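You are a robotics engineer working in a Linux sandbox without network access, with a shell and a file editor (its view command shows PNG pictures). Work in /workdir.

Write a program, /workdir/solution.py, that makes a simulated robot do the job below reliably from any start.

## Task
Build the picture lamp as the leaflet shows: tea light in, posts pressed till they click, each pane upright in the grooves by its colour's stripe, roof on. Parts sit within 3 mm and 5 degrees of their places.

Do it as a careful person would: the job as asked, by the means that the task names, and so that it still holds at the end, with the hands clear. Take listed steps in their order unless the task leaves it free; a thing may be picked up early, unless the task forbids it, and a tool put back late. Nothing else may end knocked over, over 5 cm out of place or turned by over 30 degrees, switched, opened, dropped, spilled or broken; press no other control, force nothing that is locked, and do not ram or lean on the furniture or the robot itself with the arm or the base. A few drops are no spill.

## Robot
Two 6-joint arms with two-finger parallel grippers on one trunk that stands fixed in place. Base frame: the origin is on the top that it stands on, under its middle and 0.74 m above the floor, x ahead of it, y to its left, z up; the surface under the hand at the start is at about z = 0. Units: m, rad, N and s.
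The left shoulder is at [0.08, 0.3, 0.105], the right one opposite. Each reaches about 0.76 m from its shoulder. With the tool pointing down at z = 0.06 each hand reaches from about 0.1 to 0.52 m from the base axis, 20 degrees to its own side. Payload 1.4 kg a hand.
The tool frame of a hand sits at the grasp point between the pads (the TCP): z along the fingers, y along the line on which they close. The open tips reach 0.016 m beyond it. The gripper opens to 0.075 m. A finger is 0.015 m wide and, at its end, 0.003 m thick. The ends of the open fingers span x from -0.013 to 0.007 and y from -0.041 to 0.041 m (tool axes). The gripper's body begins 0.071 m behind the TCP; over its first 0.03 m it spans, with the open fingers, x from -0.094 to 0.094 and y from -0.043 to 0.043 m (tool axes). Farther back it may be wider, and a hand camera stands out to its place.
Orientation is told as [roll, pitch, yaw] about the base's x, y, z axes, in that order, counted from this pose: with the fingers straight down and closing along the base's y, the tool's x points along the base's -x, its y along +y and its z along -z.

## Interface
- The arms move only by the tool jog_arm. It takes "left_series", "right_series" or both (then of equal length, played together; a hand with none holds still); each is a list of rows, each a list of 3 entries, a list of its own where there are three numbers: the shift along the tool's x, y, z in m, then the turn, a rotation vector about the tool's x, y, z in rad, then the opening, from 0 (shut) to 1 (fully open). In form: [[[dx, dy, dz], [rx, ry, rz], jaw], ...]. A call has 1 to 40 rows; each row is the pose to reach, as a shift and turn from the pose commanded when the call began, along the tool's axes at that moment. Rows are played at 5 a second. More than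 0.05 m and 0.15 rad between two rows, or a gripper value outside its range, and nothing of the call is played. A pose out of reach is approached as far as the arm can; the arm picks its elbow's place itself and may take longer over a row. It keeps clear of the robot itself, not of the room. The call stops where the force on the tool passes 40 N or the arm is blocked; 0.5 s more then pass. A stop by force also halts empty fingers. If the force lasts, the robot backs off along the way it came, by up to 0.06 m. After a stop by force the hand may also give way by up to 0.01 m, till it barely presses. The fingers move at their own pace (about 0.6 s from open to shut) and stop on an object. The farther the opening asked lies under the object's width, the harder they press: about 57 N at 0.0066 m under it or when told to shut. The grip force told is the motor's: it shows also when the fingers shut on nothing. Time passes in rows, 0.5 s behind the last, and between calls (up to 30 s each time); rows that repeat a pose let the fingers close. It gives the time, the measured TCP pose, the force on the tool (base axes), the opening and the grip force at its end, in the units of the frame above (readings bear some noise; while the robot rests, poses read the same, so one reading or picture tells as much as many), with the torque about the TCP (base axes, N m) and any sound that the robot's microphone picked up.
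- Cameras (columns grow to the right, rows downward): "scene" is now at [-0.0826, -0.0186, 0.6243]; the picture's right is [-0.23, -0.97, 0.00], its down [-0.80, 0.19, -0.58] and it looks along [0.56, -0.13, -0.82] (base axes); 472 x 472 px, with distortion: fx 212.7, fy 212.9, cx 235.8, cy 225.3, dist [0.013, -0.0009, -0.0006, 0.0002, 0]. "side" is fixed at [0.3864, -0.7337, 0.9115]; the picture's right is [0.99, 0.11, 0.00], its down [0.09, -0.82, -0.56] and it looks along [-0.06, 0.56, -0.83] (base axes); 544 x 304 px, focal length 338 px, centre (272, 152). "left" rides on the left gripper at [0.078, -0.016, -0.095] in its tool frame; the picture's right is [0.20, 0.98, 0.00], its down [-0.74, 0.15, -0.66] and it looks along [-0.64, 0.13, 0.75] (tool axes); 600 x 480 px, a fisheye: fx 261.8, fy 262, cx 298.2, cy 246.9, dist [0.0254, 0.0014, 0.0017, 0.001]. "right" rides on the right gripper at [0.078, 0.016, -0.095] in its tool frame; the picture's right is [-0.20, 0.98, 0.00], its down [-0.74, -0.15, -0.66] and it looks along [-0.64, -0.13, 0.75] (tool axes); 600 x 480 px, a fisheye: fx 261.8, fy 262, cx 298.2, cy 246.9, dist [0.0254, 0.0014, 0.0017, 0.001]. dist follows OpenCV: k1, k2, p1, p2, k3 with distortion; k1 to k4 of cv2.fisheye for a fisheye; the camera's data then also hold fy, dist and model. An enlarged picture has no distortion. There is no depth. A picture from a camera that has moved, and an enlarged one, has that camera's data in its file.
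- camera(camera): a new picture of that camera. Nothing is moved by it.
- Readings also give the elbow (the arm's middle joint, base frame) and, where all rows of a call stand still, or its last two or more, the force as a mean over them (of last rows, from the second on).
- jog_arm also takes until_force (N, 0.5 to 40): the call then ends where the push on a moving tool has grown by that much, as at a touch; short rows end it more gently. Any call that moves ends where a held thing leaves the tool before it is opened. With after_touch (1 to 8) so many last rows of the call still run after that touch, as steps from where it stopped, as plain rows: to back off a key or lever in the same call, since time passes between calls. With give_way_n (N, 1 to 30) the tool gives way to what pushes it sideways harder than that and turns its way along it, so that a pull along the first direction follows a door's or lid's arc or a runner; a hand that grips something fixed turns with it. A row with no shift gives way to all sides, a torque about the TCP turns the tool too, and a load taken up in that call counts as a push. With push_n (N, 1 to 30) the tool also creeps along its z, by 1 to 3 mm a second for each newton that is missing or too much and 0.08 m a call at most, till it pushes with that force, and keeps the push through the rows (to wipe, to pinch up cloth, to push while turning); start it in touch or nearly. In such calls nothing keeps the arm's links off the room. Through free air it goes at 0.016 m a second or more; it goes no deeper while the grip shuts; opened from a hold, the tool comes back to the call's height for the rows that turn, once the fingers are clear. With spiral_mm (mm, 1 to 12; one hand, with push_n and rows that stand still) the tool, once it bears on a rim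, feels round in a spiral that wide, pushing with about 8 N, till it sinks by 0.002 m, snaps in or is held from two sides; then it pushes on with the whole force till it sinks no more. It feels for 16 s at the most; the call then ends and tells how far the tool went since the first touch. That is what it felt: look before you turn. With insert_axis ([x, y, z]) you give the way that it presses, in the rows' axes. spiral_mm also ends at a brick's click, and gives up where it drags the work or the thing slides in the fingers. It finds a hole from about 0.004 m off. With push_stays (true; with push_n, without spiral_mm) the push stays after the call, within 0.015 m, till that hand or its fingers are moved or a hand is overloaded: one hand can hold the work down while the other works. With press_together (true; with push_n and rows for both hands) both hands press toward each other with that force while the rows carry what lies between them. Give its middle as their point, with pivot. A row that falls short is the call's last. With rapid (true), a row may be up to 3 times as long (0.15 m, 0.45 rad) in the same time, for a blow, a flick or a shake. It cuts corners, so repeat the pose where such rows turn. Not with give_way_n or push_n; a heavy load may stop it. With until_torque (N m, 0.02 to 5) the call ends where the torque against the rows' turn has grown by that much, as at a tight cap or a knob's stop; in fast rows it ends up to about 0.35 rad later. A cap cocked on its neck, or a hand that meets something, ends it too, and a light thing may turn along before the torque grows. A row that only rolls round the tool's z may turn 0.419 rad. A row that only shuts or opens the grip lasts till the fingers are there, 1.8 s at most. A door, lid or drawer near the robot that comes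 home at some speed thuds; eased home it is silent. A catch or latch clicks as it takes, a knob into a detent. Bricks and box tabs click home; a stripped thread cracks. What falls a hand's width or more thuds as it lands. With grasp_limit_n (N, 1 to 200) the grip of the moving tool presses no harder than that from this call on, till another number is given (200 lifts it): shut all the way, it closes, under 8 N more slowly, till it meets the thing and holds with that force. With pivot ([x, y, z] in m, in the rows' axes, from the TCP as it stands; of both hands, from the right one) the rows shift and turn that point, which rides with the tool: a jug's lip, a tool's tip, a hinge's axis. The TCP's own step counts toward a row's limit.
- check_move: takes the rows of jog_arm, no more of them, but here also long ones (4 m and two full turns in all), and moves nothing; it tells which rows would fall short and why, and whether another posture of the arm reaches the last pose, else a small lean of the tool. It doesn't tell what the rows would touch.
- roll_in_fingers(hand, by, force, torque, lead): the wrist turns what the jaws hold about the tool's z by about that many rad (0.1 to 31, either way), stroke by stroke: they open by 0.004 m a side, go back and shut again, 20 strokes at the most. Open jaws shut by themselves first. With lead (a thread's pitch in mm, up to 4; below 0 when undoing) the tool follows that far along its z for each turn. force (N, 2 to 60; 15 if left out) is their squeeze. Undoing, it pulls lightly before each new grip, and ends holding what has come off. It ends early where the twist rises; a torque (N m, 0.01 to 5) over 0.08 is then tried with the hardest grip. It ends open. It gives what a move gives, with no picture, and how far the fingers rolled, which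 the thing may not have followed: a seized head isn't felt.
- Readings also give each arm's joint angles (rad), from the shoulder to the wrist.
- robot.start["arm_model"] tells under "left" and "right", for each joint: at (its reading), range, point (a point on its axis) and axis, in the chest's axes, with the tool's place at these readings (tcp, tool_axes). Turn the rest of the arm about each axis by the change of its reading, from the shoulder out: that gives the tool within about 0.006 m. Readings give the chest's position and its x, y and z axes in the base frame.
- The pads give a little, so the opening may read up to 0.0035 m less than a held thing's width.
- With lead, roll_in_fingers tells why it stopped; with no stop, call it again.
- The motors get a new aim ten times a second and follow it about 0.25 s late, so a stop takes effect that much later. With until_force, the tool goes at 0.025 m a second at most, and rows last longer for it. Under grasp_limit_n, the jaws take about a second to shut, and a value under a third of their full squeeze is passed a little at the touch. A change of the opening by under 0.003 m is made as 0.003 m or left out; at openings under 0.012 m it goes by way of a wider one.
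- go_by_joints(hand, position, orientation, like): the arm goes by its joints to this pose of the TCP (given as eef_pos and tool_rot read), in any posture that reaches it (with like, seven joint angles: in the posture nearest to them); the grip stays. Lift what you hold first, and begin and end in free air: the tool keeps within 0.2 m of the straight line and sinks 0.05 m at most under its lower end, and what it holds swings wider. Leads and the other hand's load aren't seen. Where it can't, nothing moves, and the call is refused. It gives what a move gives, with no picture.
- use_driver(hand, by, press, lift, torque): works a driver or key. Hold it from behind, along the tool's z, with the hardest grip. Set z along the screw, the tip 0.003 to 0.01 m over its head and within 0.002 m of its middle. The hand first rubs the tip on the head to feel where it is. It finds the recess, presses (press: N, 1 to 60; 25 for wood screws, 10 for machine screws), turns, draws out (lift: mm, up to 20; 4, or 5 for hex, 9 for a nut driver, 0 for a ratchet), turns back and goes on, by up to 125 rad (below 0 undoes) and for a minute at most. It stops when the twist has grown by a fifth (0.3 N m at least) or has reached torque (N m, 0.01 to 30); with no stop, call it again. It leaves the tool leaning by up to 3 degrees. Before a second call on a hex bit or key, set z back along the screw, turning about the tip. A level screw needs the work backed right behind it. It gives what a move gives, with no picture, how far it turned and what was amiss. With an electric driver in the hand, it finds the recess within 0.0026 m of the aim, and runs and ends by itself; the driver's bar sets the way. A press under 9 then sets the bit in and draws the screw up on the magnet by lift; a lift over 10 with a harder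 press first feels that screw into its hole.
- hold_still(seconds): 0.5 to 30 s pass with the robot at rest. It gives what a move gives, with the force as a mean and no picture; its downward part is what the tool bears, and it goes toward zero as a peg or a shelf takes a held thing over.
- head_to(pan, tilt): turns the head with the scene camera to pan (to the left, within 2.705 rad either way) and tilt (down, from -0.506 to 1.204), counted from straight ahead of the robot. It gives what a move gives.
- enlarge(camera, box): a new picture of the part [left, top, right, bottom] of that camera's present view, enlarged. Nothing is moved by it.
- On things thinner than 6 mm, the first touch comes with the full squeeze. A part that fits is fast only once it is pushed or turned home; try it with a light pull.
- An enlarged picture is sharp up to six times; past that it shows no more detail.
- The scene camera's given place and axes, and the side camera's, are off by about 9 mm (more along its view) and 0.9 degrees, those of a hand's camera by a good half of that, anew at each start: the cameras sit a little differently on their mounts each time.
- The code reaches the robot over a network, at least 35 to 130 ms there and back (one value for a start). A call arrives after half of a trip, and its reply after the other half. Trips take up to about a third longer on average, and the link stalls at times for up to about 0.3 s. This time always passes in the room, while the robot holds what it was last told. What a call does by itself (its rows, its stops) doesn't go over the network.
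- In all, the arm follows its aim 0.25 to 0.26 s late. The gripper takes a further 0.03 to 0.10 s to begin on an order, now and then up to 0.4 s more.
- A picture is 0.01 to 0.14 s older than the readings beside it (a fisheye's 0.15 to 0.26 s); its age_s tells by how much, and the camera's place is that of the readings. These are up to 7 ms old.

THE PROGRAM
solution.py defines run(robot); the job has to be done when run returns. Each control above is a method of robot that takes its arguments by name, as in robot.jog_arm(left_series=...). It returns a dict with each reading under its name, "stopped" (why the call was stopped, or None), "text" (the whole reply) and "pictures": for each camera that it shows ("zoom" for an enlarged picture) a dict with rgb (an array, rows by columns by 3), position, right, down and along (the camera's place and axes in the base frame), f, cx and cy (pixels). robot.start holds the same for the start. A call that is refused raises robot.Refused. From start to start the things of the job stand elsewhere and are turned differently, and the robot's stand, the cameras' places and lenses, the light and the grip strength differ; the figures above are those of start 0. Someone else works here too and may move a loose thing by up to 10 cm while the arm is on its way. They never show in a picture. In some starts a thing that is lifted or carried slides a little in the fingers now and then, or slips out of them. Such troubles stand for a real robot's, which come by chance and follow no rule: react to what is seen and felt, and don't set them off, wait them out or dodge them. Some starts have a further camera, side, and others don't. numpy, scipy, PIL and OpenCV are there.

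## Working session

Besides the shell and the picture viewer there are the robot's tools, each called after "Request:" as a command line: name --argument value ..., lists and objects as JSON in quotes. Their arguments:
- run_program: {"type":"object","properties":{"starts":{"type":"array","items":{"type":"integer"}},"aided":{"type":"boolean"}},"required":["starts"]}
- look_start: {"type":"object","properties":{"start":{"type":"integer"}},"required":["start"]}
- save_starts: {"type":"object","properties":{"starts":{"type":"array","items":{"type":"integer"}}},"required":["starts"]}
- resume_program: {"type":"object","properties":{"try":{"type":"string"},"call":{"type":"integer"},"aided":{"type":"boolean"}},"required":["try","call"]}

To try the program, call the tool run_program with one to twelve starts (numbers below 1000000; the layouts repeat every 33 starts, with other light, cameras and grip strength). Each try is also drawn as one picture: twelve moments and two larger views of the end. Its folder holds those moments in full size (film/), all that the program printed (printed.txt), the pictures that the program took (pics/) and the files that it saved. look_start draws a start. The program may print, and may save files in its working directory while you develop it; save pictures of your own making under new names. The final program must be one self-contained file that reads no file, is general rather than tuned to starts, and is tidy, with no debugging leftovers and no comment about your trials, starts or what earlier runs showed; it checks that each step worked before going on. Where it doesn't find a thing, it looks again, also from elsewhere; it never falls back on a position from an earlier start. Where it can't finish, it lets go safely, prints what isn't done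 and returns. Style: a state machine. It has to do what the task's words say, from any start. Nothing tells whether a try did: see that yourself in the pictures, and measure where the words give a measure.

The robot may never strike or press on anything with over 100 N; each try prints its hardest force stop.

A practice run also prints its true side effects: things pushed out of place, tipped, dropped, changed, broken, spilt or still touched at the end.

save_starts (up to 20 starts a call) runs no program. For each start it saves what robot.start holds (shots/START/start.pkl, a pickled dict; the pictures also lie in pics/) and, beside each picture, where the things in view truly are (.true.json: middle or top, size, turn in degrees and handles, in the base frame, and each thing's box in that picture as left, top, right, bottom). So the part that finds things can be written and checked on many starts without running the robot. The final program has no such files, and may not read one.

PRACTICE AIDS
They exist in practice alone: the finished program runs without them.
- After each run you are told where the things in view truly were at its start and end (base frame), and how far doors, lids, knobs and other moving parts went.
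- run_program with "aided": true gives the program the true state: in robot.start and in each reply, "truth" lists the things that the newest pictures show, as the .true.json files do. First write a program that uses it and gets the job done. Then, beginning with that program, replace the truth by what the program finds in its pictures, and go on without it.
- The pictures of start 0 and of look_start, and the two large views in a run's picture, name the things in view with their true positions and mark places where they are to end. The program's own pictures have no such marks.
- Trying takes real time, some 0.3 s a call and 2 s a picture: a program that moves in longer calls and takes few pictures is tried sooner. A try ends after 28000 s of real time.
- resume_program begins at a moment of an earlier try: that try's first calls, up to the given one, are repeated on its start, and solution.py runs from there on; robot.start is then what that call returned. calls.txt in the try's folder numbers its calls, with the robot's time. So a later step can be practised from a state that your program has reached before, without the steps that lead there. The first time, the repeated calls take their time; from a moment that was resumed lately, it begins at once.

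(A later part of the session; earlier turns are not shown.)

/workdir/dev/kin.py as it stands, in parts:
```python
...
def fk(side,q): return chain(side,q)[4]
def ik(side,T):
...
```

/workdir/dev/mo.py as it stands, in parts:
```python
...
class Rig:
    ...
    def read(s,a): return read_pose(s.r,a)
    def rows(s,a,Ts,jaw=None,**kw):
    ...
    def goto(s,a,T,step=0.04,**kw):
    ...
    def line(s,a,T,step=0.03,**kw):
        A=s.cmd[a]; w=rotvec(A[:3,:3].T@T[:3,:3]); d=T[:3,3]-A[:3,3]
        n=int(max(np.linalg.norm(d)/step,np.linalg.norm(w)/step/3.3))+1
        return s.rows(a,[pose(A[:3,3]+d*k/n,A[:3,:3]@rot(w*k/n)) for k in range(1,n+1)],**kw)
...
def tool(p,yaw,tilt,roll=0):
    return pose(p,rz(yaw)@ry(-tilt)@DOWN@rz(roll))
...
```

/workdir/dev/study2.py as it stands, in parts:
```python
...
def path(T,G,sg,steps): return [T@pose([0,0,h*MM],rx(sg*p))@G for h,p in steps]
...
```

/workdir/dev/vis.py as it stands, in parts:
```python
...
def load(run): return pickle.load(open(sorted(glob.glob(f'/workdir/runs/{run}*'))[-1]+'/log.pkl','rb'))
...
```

Request:
run_program --starts '[26,32]' --aided true

```text
start 26: the program crashed; ended at 145 s after 163 calls; force stops 0; side effects: none; picture: runs/012_start26/film.png
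truly, at the start (base frame, m): picture lamp base middle [0.197, 0.075, 0.013], turned 97.0 degrees; electric tea light middle [0.136, -0.048, 0.018], turned -45.0 degrees; red picture pane middle [0.382, -0.155, 0.054], turned -63.0 degrees; blue picture pane middle [0.309, -0.192, 0.054], turned -63.0 degrees; green picture pane middle [0.422, -0.135, 0.054], turned -63.0 degrees; yellow picture pane middle [0.347, -0.173, 0.054], turned -63.0 degrees; picture lamp roof middle [0.489, 0.113, 0.028], turned -19.0 degrees; corner post middle [0.346, 0.3, 0.06], turned -96.0 degrees; corner post middle [0.341, 0.255, 0.06], turned -96.0 degrees; corner post middle [0.336, 0.211, 0.06], turned -96.0 degrees; corner post middle [0.331, 0.166, 0.06], turned -96.0 degrees; post holder middle [0.339, 0.233, 0.015], turned -96.0 degrees; pane holder middle [0.364, -0.164, 0.012], turned -63.0 degrees; picture lamp leaflet middle [0.703, 0.087, 0.133], turned -89.0 degrees; snake plant middle [0.705, -0.578, 0.25], turned -71.0 degrees
truly, at the end (base frame, m): picture lamp base middle [0.197, 0.076, 0.013], turned 97.0 degrees; electric tea light middle [0.196, 0.076, 0.037], turned -103.0 degrees; red picture pane middle [0.382, -0.155, 0.054], turned -63.0 degrees; blue picture pane middle [0.309, -0.192, 0.054], turned -63.0 degrees; green picture pane middle [0.422, -0.135, 0.054], turned -63.0 degrees; yellow picture pane middle [0.347, -0.173, 0.054], turned -63.0 degrees; picture lamp roof middle [0.489, 0.113, 0.028], turned -19.0 degrees; corner post middle [0.348, 0.301, 0.06], turned -94.0 degrees; corner post middle [0.345, 0.256, 0.06], turned -94.0 degrees; corner post middle [0.155, 0.022, 0.065], turned -83.0 degrees; corner post middle [0.25, 0.034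, 0.064], turned -84.0 degrees; pane holder middle [0.364, -0.164, 0.012], turned -63.0 degrees; post holder middle [0.343, 0.233, 0.015], turned -94.0 degrees
Traceback (most recent call last):
  File "solution.py", line 1235, in run
    try: _run(_Robot(robot))
         ~~~~^^^^^^^^^^^^^^^
  File "solution.py", line 1176, in run
    job.let_go(arm,POST_KIND,k,seat)
    ~~~~~~~~~~^^^^^^^^^^^^^^^^^^^^^^
  File "solution.py", line 1148, in let_go
    pictures=self.measure(arm,self.lamp,apply(self.lamp.T@seat,shape.box*1.1))
  File "solution.py", line 1077, in measure
    if fit.support<0.3: raise Setback('not measured')
                        ^^^^^^^^^^^^^^^^^^^^^^^^^^^^^
<run_path>.Setback: not measured

start 32: the program ran to its end; ended at 157 s after 163 calls; force stops 0; side effects: none; picture: runs/012_start32/film.png
truly, at the start (base frame, m): picture lamp base middle [0.394, -0.021, 0.013], turned 16.0 degrees; electric tea light middle [0.195, 0.147, 0.018], turned 71.0 degrees; red picture pane middle [0.179, -0.105, 0.054], turned -100.0 degrees; blue picture pane middle [0.099, -0.091, 0.054], turned -100.0 degrees; green picture pane middle [0.223, -0.112, 0.054], turned -100.0 degrees; yellow picture pane middle [0.14, -0.098, 0.054], turned -100.0 degrees; picture lamp roof middle [0.522, 0.141, 0.028], turned -116.0 degrees; corner post middle [0.482, 0.362, 0.06], turned -135.0 degrees; corner post middle [0.45, 0.33, 0.06], turned -135.0 degrees; corner post middle [0.418, 0.299, 0.06], turned -135.0 degrees; corner post middle [0.386, 0.267, 0.06], turned -135.0 degrees; post holder middle [0.434, 0.314, 0.015], turned -135.0 degrees; picture lamp leaflet middle [0.522, -0.224, 0.133], turned -136.0 degrees; pane holder middle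 [0.16, -0.102, 0.012], turned -100.0 degrees; snake plant middle [0.126, -0.618, 0.25], turned -117.0 degrees
truly, at the end (base frame, m): picture lamp base middle [0.395, -0.021, 0.013], turned 15.0 degrees; electric tea light middle [0.395, -0.021, 0.037], turned 120.0 degrees; red picture pane middle [0.179, -0.105, 0.054], turned -100.0 degrees; blue picture pane middle [0.099, -0.091, 0.054], turned -100.0 degrees; green picture pane middle [0.223, -0.112, 0.054], turned -100.0 degrees; yellow picture pane middle [0.14, -0.098, 0.054], turned -100.0 degrees; picture lamp roof middle [0.522, 0.141, 0.028], turned -116.0 degrees; corner post middle [0.454, -0.055, 0.064], turned -165.0 degrees; corner post middle [0.362, -0.136, 0.008], turned 76.0 degrees; corner post middle [0.418, 0.299, 0.06], turned -135.0 degrees; corner post middle [0.386, 0.267, 0.06], turned -135.0 degrees; picture lamp leaflet middle [0.522, -0.224, 0.133], turned -136.0 degrees; pane holder middle [0.16, -0.102, 0.012], turned -100.0 degrees; post holder middle [0.434, 0.314, 0.015], turned -135.0 degrees
```

```bash
cd /workdir && for s in 26 32; do grep -v -e '   fit' -e '   kf' runs/012_start$s/trace.txt | grep -v "touching\|calibr" | cut -c1-250; done
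```

```text
   9.5 c004 plan 0.37645353740244003 right None 10.000000000000012
  19.2 c010 redo [ -1.0   0.0   0.2 |  0.3  0.1  0.0]
  20.2 c011 at grasp [ -1.5  -0.2  -1.0 |  0.1  0.1 -0.1]
  23.2 c012    jog right 1 {'grasp_limit_n': 5} F [-0.1, 0.8, 0.8] open 0.0371 {}
  23.2 c012 gripped 0.0371 [-0.1  0.8  0.8] [ -0.9   0.3  -1.0 |  0.1  0.2 -0.2]
  25.0 c013 lifted 0.0371 [-0.2 -0.2 -2. ]
  31.0 c018 hover 10 [  2.8  -1.5  19.7 |  0.1 -4.1 -0.4] F [-0.4  0.2  1.3] lag [ -0.2   1.1  -1.5 | -0.1  0.0  0.2]
  31.0 c018    err [  1.7  -1.0   2.3 |  0.1 -0.1 -0.3]
  32.9 c021 hover 5 [  3.0  -0.7  12.1 |  0.1 -3.9 -0.4] F [-0.6  0.4  0.8] lag [ -0.8  -0.0   0.2 | -0.0  0.0  0.2]
  32.9 c021    err [  1.7  -0.2  -0.2 |  0.1  0.1 -0.4]
  34.6 c024 hover 2 [  0.9   0.1   8.8 |  0.1 -3.9 -0.1] F [-0.2  0.7  2.5] lag [  0.8  -0.2   0.4 | -0.0 -0.1 -0.0]
  34.6 c024    err [ -0.6  -0.1  -0.5 |  0.1  0.1 -0.1]
  36.3 c027 dipped [  1.0   0.1   6.5 |  0.1 -4.0 -0.2] F [ 0.2 -0.1  1.7] lag [ -0.1   0.4  -1.0 | -0.1 -0.1  0.2]
  38.6 c030 slid [ -0.2  -0.7   2.4 | -0.5 -3.5  0.0] F [ 0.8 -1.9 -0.2] lag [ -0.7  -0.1   0.9 |  0.1  0.0 -0.1]
  40.8 c033 straight [ -0.2   0.9   1.9 | -0.6 -0.5  0.1] F [-2.3 -7.4  1.3] lag [ -0.2  -0.6  -1.3 |  0.3  0.7  0.2]
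  42.2 c034    jog right 1 {'grasp_limit_n': 200} F [1.1, 1.6, 0.8] open 0.0602 {}
  44.4 c037 truth [('picture lamp base', [0.197, 0.075, 0.013], 97.0, 0, [0.0, 0.025]), ('electric tea light', [0.196, 0.076, 0.037], -103.0, 0, [0.019, 0.055])]
  44.4 c037 plan 0.25 right 3 40.00000000000001
  54.0 c043 redo [  0.6  -1.6   1.0 | -0.1  0.2 -0.7]
  55.0 c044 at grasp [  0.8  -0.7  -2.1 |  0.2 -0.1 -0.2]
  56.1 c045    jog right 1 {'grasp_limit_n': 200} F [0.9, -0.1, 1.0] open 0.0152 {}
  56.1 c045 gripped 0.0152 [ 0.9 -0.1  1. ] [  0.5   1.8  -0.8 |  0.3  0.0  0.2]
  58.1 c046 lifted 0.0152 [-4.1 -5.5 -3.5]
  63.3 c051 hover 10 [  0.8   2.0  21.1 |  4.5 -4.8  1.0] F [1.6 1.5 1.4] lag [  0.8   0.5   0.5 |  0.2  0.1 -0.4]
  63.3 c051    err [ -0.4  -0.8   0.2 |  0.0 -0.4  1.0]
  65.1 c054 hover 5 [  2.1   1.2  17.0 |  4.9 -5.1  0.3] F [0.2 0.4 1.4] lag [ -0.2  -0.1  -1.0 | -0.2  0.0 -0.2]
  65.1 c054    err [  0.3   0.6   1.2 |  0.3  0.0  0.3]
  67.0 c057 hover 2 [  2.0   1.3  13.2 |  5.0 -4.8  0.4] F [-0.1  0.4  1.5] lag [ -0.1  -0.1  -0.3 | -0.3 -0.0 -0.3]
  67.0 c057    err [  0.2   0.5   0.3 | -0.1  0.1  0.4]
  68.7 c060 dipped [  0.6   0.8   8.7 |  5.1 -4.5 -0.5] F [2.1 1.4 3.1] lag [  0.6  -0.2  -0.0 |  0.1 -0.2  0.3]
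  71.0 c063 slid [ -0.5   0.4   6.8 |  5.1 -4.6 -0.6] F [-2.1 -0.8 -0.5] lag [  0.1  -0.8   0.2 |  0.3 -0.1  0.8]
  73.3 c066 straight [ -0.5  -0.1   3.3 |  0.6  0.3 -0.3] F [-0.8 -2.6 -1.6] lag [  0.5  -0.6   0.3 |  0.0 -0.4  0.2]
  75.0 c069 press 2 [ -0.5   0.4   1.4 |  0.2  0.4 -0.2] F [3.3 1.3 2.7] lag [  0.2   0.0   0.6 |  0.3 -0.2  0.2]
  76.7 c072 press 0 [ -0.6   0.4   1.3 |  0.2  0.4 -0.3] F [2.2 1.1 6.3] lag [  0.1   0.2  -0.9 |  0.2 -0.1  0.3]
  78.5 c075 press -2 [ -0.6   0.3   1.2 |  0.1  0.3 -0.4] F [ 1.7 -0.5  8.4] lag [  0.2  -0.2  -2.8 |  0.3 -0.1  0.3]
  80.2 c078 press -4 [ -0.4   0.3   1.2 |  0.3  0.6 -0.6] F [ 1.2 -2.2 12.1] lag [  0.1  -0.8  -4.8 | -0.1 -0.1  0.6]
  81.9 c081 press -7 [  0.1   0.2   1.1 | -0.1  0.6 -1.0] F [-0.5 -5.  16.2] lag [  0.9  -2.2  -7.4 | -0.7 -0.2  0.6]
  83.6 c084 press -10 [  0.1  -0.4   0.6 | -0.5  2.9 -0.8] F [-0.9 -4.4 14.3] lag [  1.0  -5.9 -10.7 | -2.0  0.2  0.2]
  85.3 c085    jog right 3 {} F [-1.8, -10.6, 19.5] open 0.015 {'heard': 'snap'}
  85.3 c087 press -14 [  1.2  -0.6   0.1 | -0.5  1.7 -0.5] F [ -1.8 -10.6  19.5] lag [  1.2  -4.0 -12.9 | -1.9 -0.4 -0.0]
  87.0 c090 press -18 [  5.2  -0.1  -4.3 |  1.2 -0.1 -0.7] F [ -2.7 -15.5  22.2] lag [  1.3  -4.0 -13.9 | -2.1 -0.5 -0.2]
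  88.8 c093 press -23 [  5.0  -0.4  -4.7 |  1.2  0.1 -0.9] F [  1.4 -20.2  26.2] lag [  0.2  -5.1 -18.6 | -2.9 -0.9  0.2]
  90.4 c096 eased [  1.7  -0.0   1.8 |  1.7  1.6 -0.9] F [ 5.   4.4 -0.9] lag [ -2.5  -4.3  -3.0 | -0.8 -0.5  1.0]
  91.9 c097    jog right 1 {'grasp_limit_n': 200} F [0.6, -0.1, -2.9] open 0.0362 {}
  94.1 c100 truth [('picture lamp base', [0.197, 0.075, 0.013], 97.0, 0, [0.0, 0.025]), ('electric tea light', [0.196, 0.076, 0.037], -103.0, 0, [0.019, 0.055]), ('corner post', [0.25, 0.033, 0.064], -84.0, 0, [0.009, 0.119])]
  94.1 c100 plan 0.25 right 2 40.00000000000001
 103.0 c106 redo [  0.8  -1.2   0.8 | -0.2  0.0  0.1]
 104.0 c107 at grasp [ -0.4   0.2  -1.2 | -0.3 -0.0  0.0]
 105.0 c108    jog right 1 {'grasp_limit_n': 200} F [4.3, 5.9, 1.6] open 0.0152 {}
 105.0 c108 gripped 0.0152 [4.3 5.9 1.6] [ -0.1   0.5  -2.9 | -0.0  0.2 -0.3]
 107.0 c109 lifted 0.015 [-3.9 -8.  -3.5]
 113.7 c114 hover 10 [  2.2  -1.3  21.8 |  4.2 -4.7 -0.6] F [-0.4  0.   1.4] lag [ -2.1  -0.4  -1.0 |  0.3  0.6  0.2]
 113.7 c114    err [  2.8   0.9   1.0 | -0.1 -0.6 -0.6]
 115.6 c117 hover 5 [  0.8   2.3  14.9 |  5.0 -4.8 -0.5] F [1.3 1.2 1.4] lag [  0.8   0.5   0.5 |  0.1 -0.2  0.3]
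 115.6 c117    err [ -0.7  -0.8  -1.0 | -0.1  0.2 -0.4]
 117.3 c120 hover 2 [  2.2   2.0  13.7 |  5.1 -4.9 -0.3] F [-1.  -0.6  1.7] lag [  0.5  -0.5  -0.4 | -0.1 -0.3  0.3]
 117.3 c120    err [ -0.6   0.6   0.8 |  0.0  0.2 -0.3]
 119.0 c123 dipped [ -0.1   2.1  10.0 |  5.3 -4.1 -0.2] F [-2.8 -4.7  2.3] lag [  0.3  -0.0  -0.6 | -0.2 -0.2 -0.1]
 121.5 c126 slid [  0.1   2.0  10.0 |  5.8 -5.3 -0.1] F [-0.3 -2.7  9.3] lag [  3.0  -0.2  -2.4 | -0.3 -0.9 -0.3]
 123.9 c129 straight [  4.0   1.2  10.1 |  0.0 -0.7 -0.9] F [ 0.  -6.1 11.3] lag [  1.7  -3.1  -6.0 | -1.8 -0.6 -0.8]
 125.6 c132 press 2 [  2.5  -0.5   5.6 | -0.2  1.5 -0.3] F [-0.3  0.4  3.3] lag [  0.2  -5.1  -4.2 | -1.7 -0.1 -0.5]
 127.3 c135 press 0 [  0.2  -0.4   1.2 |  0.1  1.1 -0.4] F [0.6 0.2 4.4] lag [ -0.8  -2.1  -1.8 | -0.5 -0.0 -0.6]
 129.1 c138 press -2 [  0.1  -0.5   1.0 |  0.1  0.1 -0.1] F [-0.7 -2.5 10.2] lag [  0.2  -0.3  -2.7 | -0.2 -0.1 -0.1]
 130.9 c141 press -4 [  0.2  -0.5   1.0 | -0.3  0.7  0.0] F [-0.2 -5.  12.9] lag [  0.6  -1.3  -4.7 | -0.9 -0.0 -0.1]
 132.6 c144 press -7 [  0.5  -0.6   0.8 | -0.2  1.1  0.0] F [ 0.1 -7.2 15.8] lag [  0.1  -2.5  -7.5 | -1.2 -0.2 -0.1]
 134.3 c147 press -10 [  1.6  -0.4   0.2 | -0.1  1.1  0.5] F [ 0.1 -7.4 17.2] lag [  0.2  -4.7 -10.1 | -1.9 -0.7 -0.3]
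 136.1 c150 press -14 [  1.4  -0.4  -0.7 | -0.2  2.7  0.2] F [ -0.1 -10.1  17.8] lag [  1.0  -5.2 -10.9 | -2.2 -0.8 -0.2]
 137.8 c153 press -18 [  2.7   0.2  -1.4 |  0.6  2.4  0.8] F [ -0.8 -14.4  20.6] lag [  0.8  -6.5 -16.0 | -3.3 -1.1 -0.9]
 139.5 c156 press -23 [  3.3   0.2  -2.6 |  0.6  1.7  1.0] F [  0.7 -23.   23.1] lag [  1.7  -7.0 -21.0 | -4.2 -1.2 -1.2]
 141.4 c159 eased [  1.9  -2.3   4.1 | -1.6  2.2  0.4] F [-0.8 -1.3  0.2] lag [ -0.3  -2.3  -3.6 | -1.6  0.7 -0.7]
 142.9 c160    jog right 1 {'grasp_limit_n': 200} F [1.0, 3.2, -0.1] open 0.0362 {}
 145.1 c163 cpu 13.030605476
   9.1 c004 plan 0.3764535374024354 right None 10.000000000000012
  19.4 c010 at grasp [  0.7  -0.1   0.5 | -0.1 -0.0 -0.4]
  21.9 c011    jog right 1 {'grasp_limit_n': 5} F [-0.1, -0.5, 0.6] open 0.0372 {}
  21.9 c011 gripped 0.0372 [-0.1 -0.5  0.6] [  1.1  -0.1  -0.0 | -0.1 -0.0 -0.2]
  23.7 c012 lifted 0.0372 [0.2 1.4 0. ]
  29.5 c017 hover 10 [ -0.1  -0.0  22.4 |  0.1 -3.4 -0.0] F [-0.7 -0.7  1.8] lag [  0.7  -0.4  -4.0 | -0.2 -0.1  0.1]
  29.5 c017    err [  0.2  -1.6   5.1 | -0.6  0.1 -0.0]
  31.6 c020 hover 5 [ -1.1   0.3  10.0 |  0.2 -2.3  0.2] F [2.7 2.6 1.3] lag [ -0.4   1.0   2.2 |  0.4  0.2 -0.2]
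  31.6 c020    err [ -0.1  -2.6  -2.4 | -1.7  0.0  0.2]
  33.7 c023 hover 2 [ -2.8   0.7   8.9 |  0.0 -1.7  0.0] F [5.1 4.5 2.9] lag [  0.3   1.4   0.0 |  0.2  0.1  0.0]
  33.7 c023    err [ -0.3  -4.3  -0.5 | -2.3 -0.2  0.0]
  35.4 c026 dipped [  0.8   0.6   5.8 |  0.0 -4.5 -0.1] F [5.9 3.9 6.3] lag [  0.9   0.4  -1.1 |  0.1 -0.1  0.1]
  37.9 c029 slid [  0.3  -0.4   5.8 |  0.1 -3.4  0.1] F [4.1 4.5 5.2] lag [ -1.3  -2.9  -2.0 | -0.5  0.0 -0.0]
  40.3 c032 straight [  0.1  -0.4   4.9 |  0.3  0.1 -0.1] F [-5.9 -5.8  7.1] lag [  0.7  -1.7  -4.7 | -0.8 -0.3 -0.2]
  42.5 c033    jog right 1 {'grasp_limit_n': 200} F [-0.7, -0.7, -1.3] open 0.0601 {}
  44.8 c036 truth [('picture lamp base', [0.394, -0.021, 0.013], 16.0, 0, [0.0, 0.025]), ('electric tea light', [0.395, -0.021, 0.037], 126.0, 0, [0.019, 0.055])]
  44.8 c036 plan 0.55 left 0 40.00000000000001
  59.3 c043 redo [  0.6  -1.2  -1.0 | -0.5  0.2 -0.2]
  60.4 c044 at grasp [  0.4  -0.6  -0.9 | -0.2 -0.1  0.0]
  61.4 c045    jog left 1 {'grasp_limit_n': 200} F [-4.2, -2.3, -0.4] open 0.0152 {}
  61.4 c045 gripped 0.0152 [-4.2 -2.3 -0.4] [  1.1   0.5   0.4 | -0.2 -0.3  0.2]
  63.5 c046 lifted 0.0152 [-0.5 -0.8 -1.5]
  70.6 c051 hover 10 [  3.9   2.9  23.3 |  4.9 -5.5  1.2] F [ 2.2 -1.5  2.1] lag [ -0.9   1.0  -1.8 |  0.1  0.0 -0.0]
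  70.6 c051    err [  1.9  -1.9   2.5 | -0.6 -0.2  1.2]
  72.5 c054 hover 5 [  2.0   0.4  16.2 |  4.5 -4.8  0.7] F [ 0.8 -0.6  2.2] lag [  0.6  -0.4  -0.0 |  0.2 -0.1 -0.4]
  72.5 c054    err [ -1.0  -0.7   0.4 | -0.1  0.4  0.7]
  74.5 c057 hover 2 [ -1.4   0.3  12.0 |  4.7 -3.2  0.2] F [-1.3  1.1  1.2] lag [  1.1  -0.8   0.4 | -0.3 -0.2 -0.2]
  74.5 c057    err [ -2.0   2.5  -0.9 |  1.6  0.6  0.2]
  76.2 c060 dipped [ -0.2   0.3   6.5 |  4.7 -3.3 -0.3] F [ 2.7 -2.9  1.7] lag [  0.4  -0.1   2.1 | -0.4 -0.2  0.2]
  78.6 c063 slid [ -0.3   0.4   4.1 |  5.0 -4.1 -0.5] F [ 5.3 -3.9  0.5] lag [ -1.7   1.1   2.5 | -0.3  0.3  0.3]
  80.9 c066 straight [ -0.5   0.2   3.5 |  0.3  0.6 -1.0] F [-8.1  6.3 -3.3] lag [ -0.2  -0.5   1.5 | -0.4 -0.1  0.3]
  82.6 c069 press 2 [ -0.6   0.3   1.3 | -0.0  0.8 -1.0] F [ 4.3 -2.5  4.1] lag [ -0.2   0.1   0.3 | -0.3  0.0  0.7]
  84.3 c072 press 0 [ -0.3   0.2   1.0 |  0.0  0.5 -0.4] F [-0.2  0.   4.4] lag [  1.0   0.6  -0.4 | -0.0  0.0  0.4]
  86.0 c075 press -2 [ -0.1   0.2   0.8 | -0.1 -0.4  0.1] F [ 3.2 -0.2  8.2] lag [  0.7   0.1  -2.7 |  0.3 -0.1  0.2]
  87.7 c078 press -4 [ -0.3   0.3   0.7 |  0.0  0.2  0.0] F [-3.4  4.7  7. ] lag [ -0.2   0.1  -4.1 |  0.3  0.1  0.1]
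  89.5 c079    jog left 3 {} F [2.6, 0.8, 9.8] open 0.0152 {'heard': 'snap'}
  89.5 c081 press -7 [ -0.7  -0.0  -0.0 | -0.3  1.2 -0.0] F [2.6 0.8 9.8] lag [ -1.3   2.4  -6.3 |  0.8  0.2  0.0]
  91.2 c084 press -10 [ -0.8   0.0   0.3 | -0.0  0.3  0.1] F [ 0.8  2.7 13.5] lag [ -0.5   1.3  -9.5 |  1.1  0.1  0.2]
  92.9 c087 press -14 [ -0.7   0.1  -0.0 | -0.3 -0.0 -0.1] F [-2.   7.4 19. ] lag [ -0.0   0.4 -13.0 |  1.1  0.2 -0.1]
  94.6 c090 press -18 [ -1.0   0.1   0.1 | -0.2 -0.0 -0.1] F [-4.2 11.7 23.3] lag [ -0.4   0.5 -17.0 |  1.7  0.0  0.1]
  96.3 c093 press -23 [  1.3  -0.0  -0.1 |  0.3 -0.8  0.3] F [-5.8 12.3 21.8] lag [ -2.6   5.6 -22.3 |  3.4  0.9  0.6]
  98.0 c096 eased [  0.3  -0.1   0.3 |  0.3  0.2  0.4] F [-7.3  8.1  2.3] lag [  0.2   0.8  -4.2 |  0.7  0.0  0.1]
 100.4 c097    jog left 1 {'grasp_limit_n': 200} F [-0.1, -0.1, -0.3] open 0.036 {}
 102.6 c100 truth [('picture lamp base', [0.395, -0.021, 0.013], 15.0, 0, [0.0, 0.025]), ('electric tea light', [0.395, -0.021, 0.037], 120.0, 0, [0.019, 0.055]), ('corner post', [0.454, -0.055, 0.064], -165.0, 0, [0.009, 0.119])]
 102.6 c100 plan 0.0 left 1 29.999999999999993
 112.4 c106 redo [ -0.4   1.0   0.8 | -0.0 -0.3  0.0]
 113.4 c107 at grasp [ -0.8  -0.6  -0.4 |  0.2  0.0  0.3]
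 114.4 c108    jog left 1 {'grasp_limit_n': 200} F [1.0, -0.2, 1.6] open 0.0152 {}
 114.4 c108 gripped 0.0152 [ 1.  -0.2  1.6] [ -0.9  -0.4  -0.7 |  0.2  0.0  0.3]
 116.5 c109 lifted 0.0152 [-2.1 -0.5 -2.2]
 123.5 c114 hover 10 [  0.6  -0.7  20.7 |  4.9 -3.4  0.8] F [-0.6 -1.5  1.9] lag [  0.6   1.0   0.3 | -0.1 -0.0 -0.3]
 123.5 c114    err [ -2.4   0.3  -0.2 |  1.4  0.4  0.9]
 125.7 c117 hover 5 [  2.0   1.9  12.9 |  4.8 -5.7 -0.1] F [ 4.1 -5.5  1.5] lag [ -0.8  -0.2   2.6 | -0.3 -0.2 -0.1]
 125.7 c117    err [  0.5  -0.3  -2.9 | -0.8 -0.2 -0.2]
 127.6 c120 hover 2 [  3.3   2.5  15.8 |  5.0 -6.0 -0.1] F [ 1.  -2.   0.6] lag [ -0.5   0.2  -2.2 |  0.9  0.2  0.2]
 127.6 c120    err [  1.4  -1.4   2.9 | -1.1 -0.4 -0.1]
 129.3 c123 dipped [  0.9   3.0  11.3 |  5.0 -5.1 -0.1] F [-2.3  4.7  0.2] lag [  0.3   0.3  -1.8 |  0.0  0.1  0.2]
 131.7 c126 slid [  1.1   3.1  11.2 |  5.7 -5.1 -0.0] F [ 3.1 -2.4  5.9] lag [ -2.8   0.9  -3.6 |  0.1  0.9  0.1]
 134.1 c129 straight [  0.9   3.1  11.7 |  1.4 -0.2  0.1] F [-5.   7.   5.4] lag [ -1.7  -0.1  -5.2 | -0.1  1.3 -0.2]
 135.8 c132 press 2 [  1.0   3.1  11.6 |  1.1 -0.4  0.2] F [ 0.5 -0.6 15.2] lag [ -0.8  -0.3  -8.9 |  0.0  1.2 -0.1]
 137.6 c135 press 0 [  1.2   3.2  11.7 |  1.0 -0.0  0.3] F [ 0.   1.5 17.6] lag [ -1.6   0.9 -11.1 |  0.6  1.4 -0.2]
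 139.4 c138 press -2 [  5.3   3.1  12.4 |  0.9 -0.2  0.4] F [-0.5  2.8 17.2] lag [ -2.4   4.7 -13.2 |  1.3  1.5 -0.1]
 141.1 c141 press -4 [ 11.3   3.2  12.9 |  1.5 -0.6 -0.6] F [ 0.4 -0.5 15.8] lag [ -5.5   9.5 -15.4 |  2.7  2.0 -0.0]
 142.9 c144 press -7 [ 20.3   3.6   9.3 |  1.4 -2.7 -0.5] F [-0.7 -1.  16.5] lag [ -6.7  15.5 -17.9 |  3.9  2.5  0.6]
 144.8 c147 press -10 [ 21.2   3.4   8.6 |  1.0 -3.3 -0.8] F [-0.1 -0.5 14.4] lag [ -6.4  16.1 -18.8 |  4.4  2.3  0.7]
 146.6 c150 press -14 [ 22.9   3.3   7.5 |  0.9 -2.5 -1.4] F [-1.4 -1.2 14.5] lag [ -7.0  18.3 -21.6 |  5.2  2.4  0.8]
 148.4 c153 press -18 [ 32.1   3.3   5.8 |  0.9 -5.5 -0.5] F [-1.1 -3.1 13.9] lag [ -7.6  21.4 -24.1 |  6.2  2.8  1.1]
 150.2 c156 press -23 [ 36.8   2.4   4.9 |  0.7 -7.3 -1.7] F [ 0.1 -4.  14.7] lag [ -7.7  24.8 -26.8 |  7.1  2.8  1.3]
 152.1 c159 eased [  5.8   0.6   1.0 |  0.1 -0.8 -0.2] F [-3.7  2.6 -0.5] lag [ -2.5   6.8  -5.0 |  1.7  0.4  0.4]
 154.1 c160    jog left 1 {'grasp_limit_n': 200} F [-4.0, 3.3, -1.7] open 0.036 {}
 156.3 c163 truth [('picture lamp base', [0.395, -0.021, 0.013], 15.0, 0, [0.0, 0.025]), ('electric tea light', [0.395, -0.021, 0.037], 120.0, 0, [0.019, 0.055]), ('corner post', [0.454, -0.055, 0.064], -165.0, 0, [0.009, 0.119])]
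 156.3 c163 cpu 13.681419749
```

```bash
cd /workdir
cat > solution.py <<'E'
import sys; sys.path.insert(0,'/workdir/dev')
from mo import *
def run(robot):
    g=Rig(robot); rng=np.random.default_rng(1)
    a='left'; D=[]
    T0=tool([0.36,0.3,0.28],0.3,0.7); g.goto(a,T0); q=ik(a,T0)
    def mv(dq,n=1,rest=0,tag=''):
        nonlocal q
        g.rows(a,[fk(a,q+dq*min(k+1,n)/n) for k in range(n+rest)]); q=q+dq
        r=g.r; D.append((tag,q.copy(),ik(a,g.read(a)),r[a+'_joint angles'],r[a+'_force'],r[a+'_wrist_torque'],r['time_s']))
    s=np.array([1,1,-1,1,1,1])*1e-3
    mv(s*20,2,2,'pre')
    for i in range(12): mv(-s*2,1,0,'stair')
    for i in range(12): mv(s*2,1,0,'stair')
    for i in range(25): mv(rng.normal(size=6)*0.008,1,0,'r1'); mv(np.zeros(6),1,0,'still') if i%3==0 else 0
    for i in range(20): mv(rng.normal(size=6)*0.012,4,1,'r4')
    pickle.dump(D,open('d.pkl','wb'))
E
```

```text
(no output)
```

Request:
run_program --starts '[32,8]'

```text
start 32: the program ran to its end; ended at 85 s after 80 calls; force stops 0; side effects: none; picture: runs/013_start32/film.png
truly, at the start (base frame, m): picture lamp base middle [0.394, -0.021, 0.013], turned 16.0 degrees; electric tea light middle [0.195, 0.147, 0.018], turned 71.0 degrees; red picture pane middle [0.179, -0.105, 0.054], turned -100.0 degrees; blue picture pane middle [0.099, -0.091, 0.054], turned -100.0 degrees; green picture pane middle [0.223, -0.112, 0.054], turned -100.0 degrees; yellow picture pane middle [0.14, -0.098, 0.054], turned -100.0 degrees; picture lamp roof middle [0.522, 0.141, 0.028], turned -116.0 degrees; corner post middle [0.482, 0.362, 0.06], turned -135.0 degrees; corner post middle [0.45, 0.33, 0.06], turned -135.0 degrees; corner post middle [0.418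, 0.299, 0.06], turned -135.0 degrees; corner post middle [0.386, 0.267, 0.06], turned -135.0 degrees; post holder middle [0.434, 0.314, 0.015], turned -135.0 degrees; picture lamp leaflet middle [0.522, -0.224, 0.133], turned -136.0 degrees; pane holder middle [0.16, -0.102, 0.012], turned -100.0 degrees; snake plant middle [0.126, -0.618, 0.25], turned -117.0 degrees
truly, at the end (base frame, m): picture lamp base middle [0.394, -0.021, 0.013], turned 16.0 degrees; electric tea light middle [0.195, 0.147, 0.018], turned 71.0 degrees; red picture pane middle [0.179, -0.105, 0.054], turned -100.0 degrees; blue picture pane middle [0.099, -0.091, 0.054], turned -100.0 degrees; green picture pane middle [0.223, -0.112, 0.054], turned -100.0 degrees; yellow picture pane middle [0.14, -0.098, 0.054], turned -100.0 degrees; picture lamp roof middle [0.522, 0.141, 0.028], turned -116.0 degrees; corner post middle [0.482, 0.362, 0.06], turned -135.0 degrees; corner post middle [0.45, 0.33, 0.06], turned -135.0 degrees; corner post middle [0.418, 0.299, 0.06], turned -135.0 degrees; corner post middle [0.386, 0.267, 0.06], turned -135.0 degrees; picture lamp leaflet middle [0.522, -0.224, 0.133], turned -136.0 degrees; pane holder middle [0.16, -0.102, 0.012], turned -100.0 degrees; post holder middle [0.434, 0.314, 0.015], turned -135.0 degrees; snake plant middle [0.126, -0.618, 0.25], turned -117.0 degrees

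start 8: the program ran to its end; ended at 80 s after 80 calls; force stops 0; side effects: none; picture: runs/013_start8/film.png
truly, at the start (base frame, m): picture lamp base middle [0.462, -0.121, 0.013], turned 166.0 degrees; electric tea light middle [0.208, -0.071, 0.018], turned 149.0 degrees; red picture pane middle [0.232, -0.323, 0.054], turned -84.0 degrees; blue picture pane middle [0.151, -0.331, 0.054], turned -84.0 degrees; green picture pane middle [0.276, -0.319, 0.054], turned -84.0 degrees; yellow picture pane middle [0.193, -0.327, 0.054], turned -84.0 degrees; picture lamp roof middle [0.499, 0.156, 0.028], turned 6.0 degrees; corner post middle [0.219, 0.225, 0.06], turned -92.0 degrees; corner post middle [0.217, 0.18, 0.06], turned -92.0 degrees; corner post middle [0.215, 0.135, 0.06], turned -92.0 degrees; corner post middle [0.214, 0.09, 0.06], turned -92.0 degrees; pane holder middle [0.212, -0.325, 0.012], turned -84.0 degrees; post holder middle [0.216, 0.157, 0.015], turned -92.0 degrees; picture lamp leaflet middle [0.688, -0.107, 0.133], turned -95.0 degrees; snake plant middle [0.629, -0.655, 0.25], turned -75.0 degrees; mug middle [0.76, 0.558, 0.048], turned 45.0 degrees
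truly, at the end (base frame, m): picture lamp base middle [0.462, -0.121, 0.013], turned 166.0 degrees; electric tea light middle [0.208, -0.071, 0.018], turned 149.0 degrees; red picture pane middle [0.232, -0.323, 0.054], turned -84.0 degrees; blue picture pane middle [0.151, -0.331, 0.054], turned -84.0 degrees; green picture pane middle [0.276, -0.319, 0.054], turned -84.0 degrees; yellow picture pane middle [0.193, -0.327, 0.054], turned -84.0 degrees; picture lamp roof middle [0.499, 0.156, 0.028], turned 6.0 degrees; corner post middle [0.219, 0.225, 0.06], turned -92.0 degrees; corner post middle [0.217, 0.18, 0.06], turned -92.0 degrees; corner post middle [0.215, 0.135, 0.06], turned -92.0 degrees; corner post middle [0.214, 0.09, 0.06], turned -92.0 degrees; pane holder middle [0.212, -0.325, 0.012], turned -84.0 degrees; picture lamp leaflet middle [0.688, -0.107, 0.133], turned -95.0 degrees; post holder middle [0.216, 0.157, 0.015], turned -92.0 degrees; snake plant middle [0.629, -0.655, 0.25], turned -75.0 degrees
```

```bash
cd /workdir && python3 - <<'E'
import pickle,numpy as np,cv2
im=np.full((1200,1800,3),255,'u1')
for r,s in enumerate((32,8)):
    D=pickle.load(open(f'runs/013_start{s}/d.pkl','rb'))
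    c=np.array([d[1] for d in D])*1000;q=np.array([d[2] for d in D])*1000; lag=c-q
    for j in range(6):
        ox,oy=r*900+10,j*200+100; m=np.median(lag[:,j])
        for k in range(-2,3): cv2.line(im,(ox,oy+k*40),(ox+870,oy+k*40),(220,220,220))
        for i in range(1,len(D)):
            dc=c[i,j]-c[i-1,j]
            cv2.line(im,(ox+i*10,oy),(ox+i*10,int(oy-np.clip(dc,-24,24)*4)),(255,180,150),3)
        cv2.polylines(im,[np.array([(ox+i*10,oy-(lag[i,j]-m)*8) for i in range(len(D))]).astype(np.int32)],False,(0,0,200),2)
        cv2.putText(im,f'start {s} q{j} med {m:.1f}',(ox,oy-80),0,0.5,(0,0,0))
cv2.imwrite('out/a.png',im)
E
```

```text
(no output)
```

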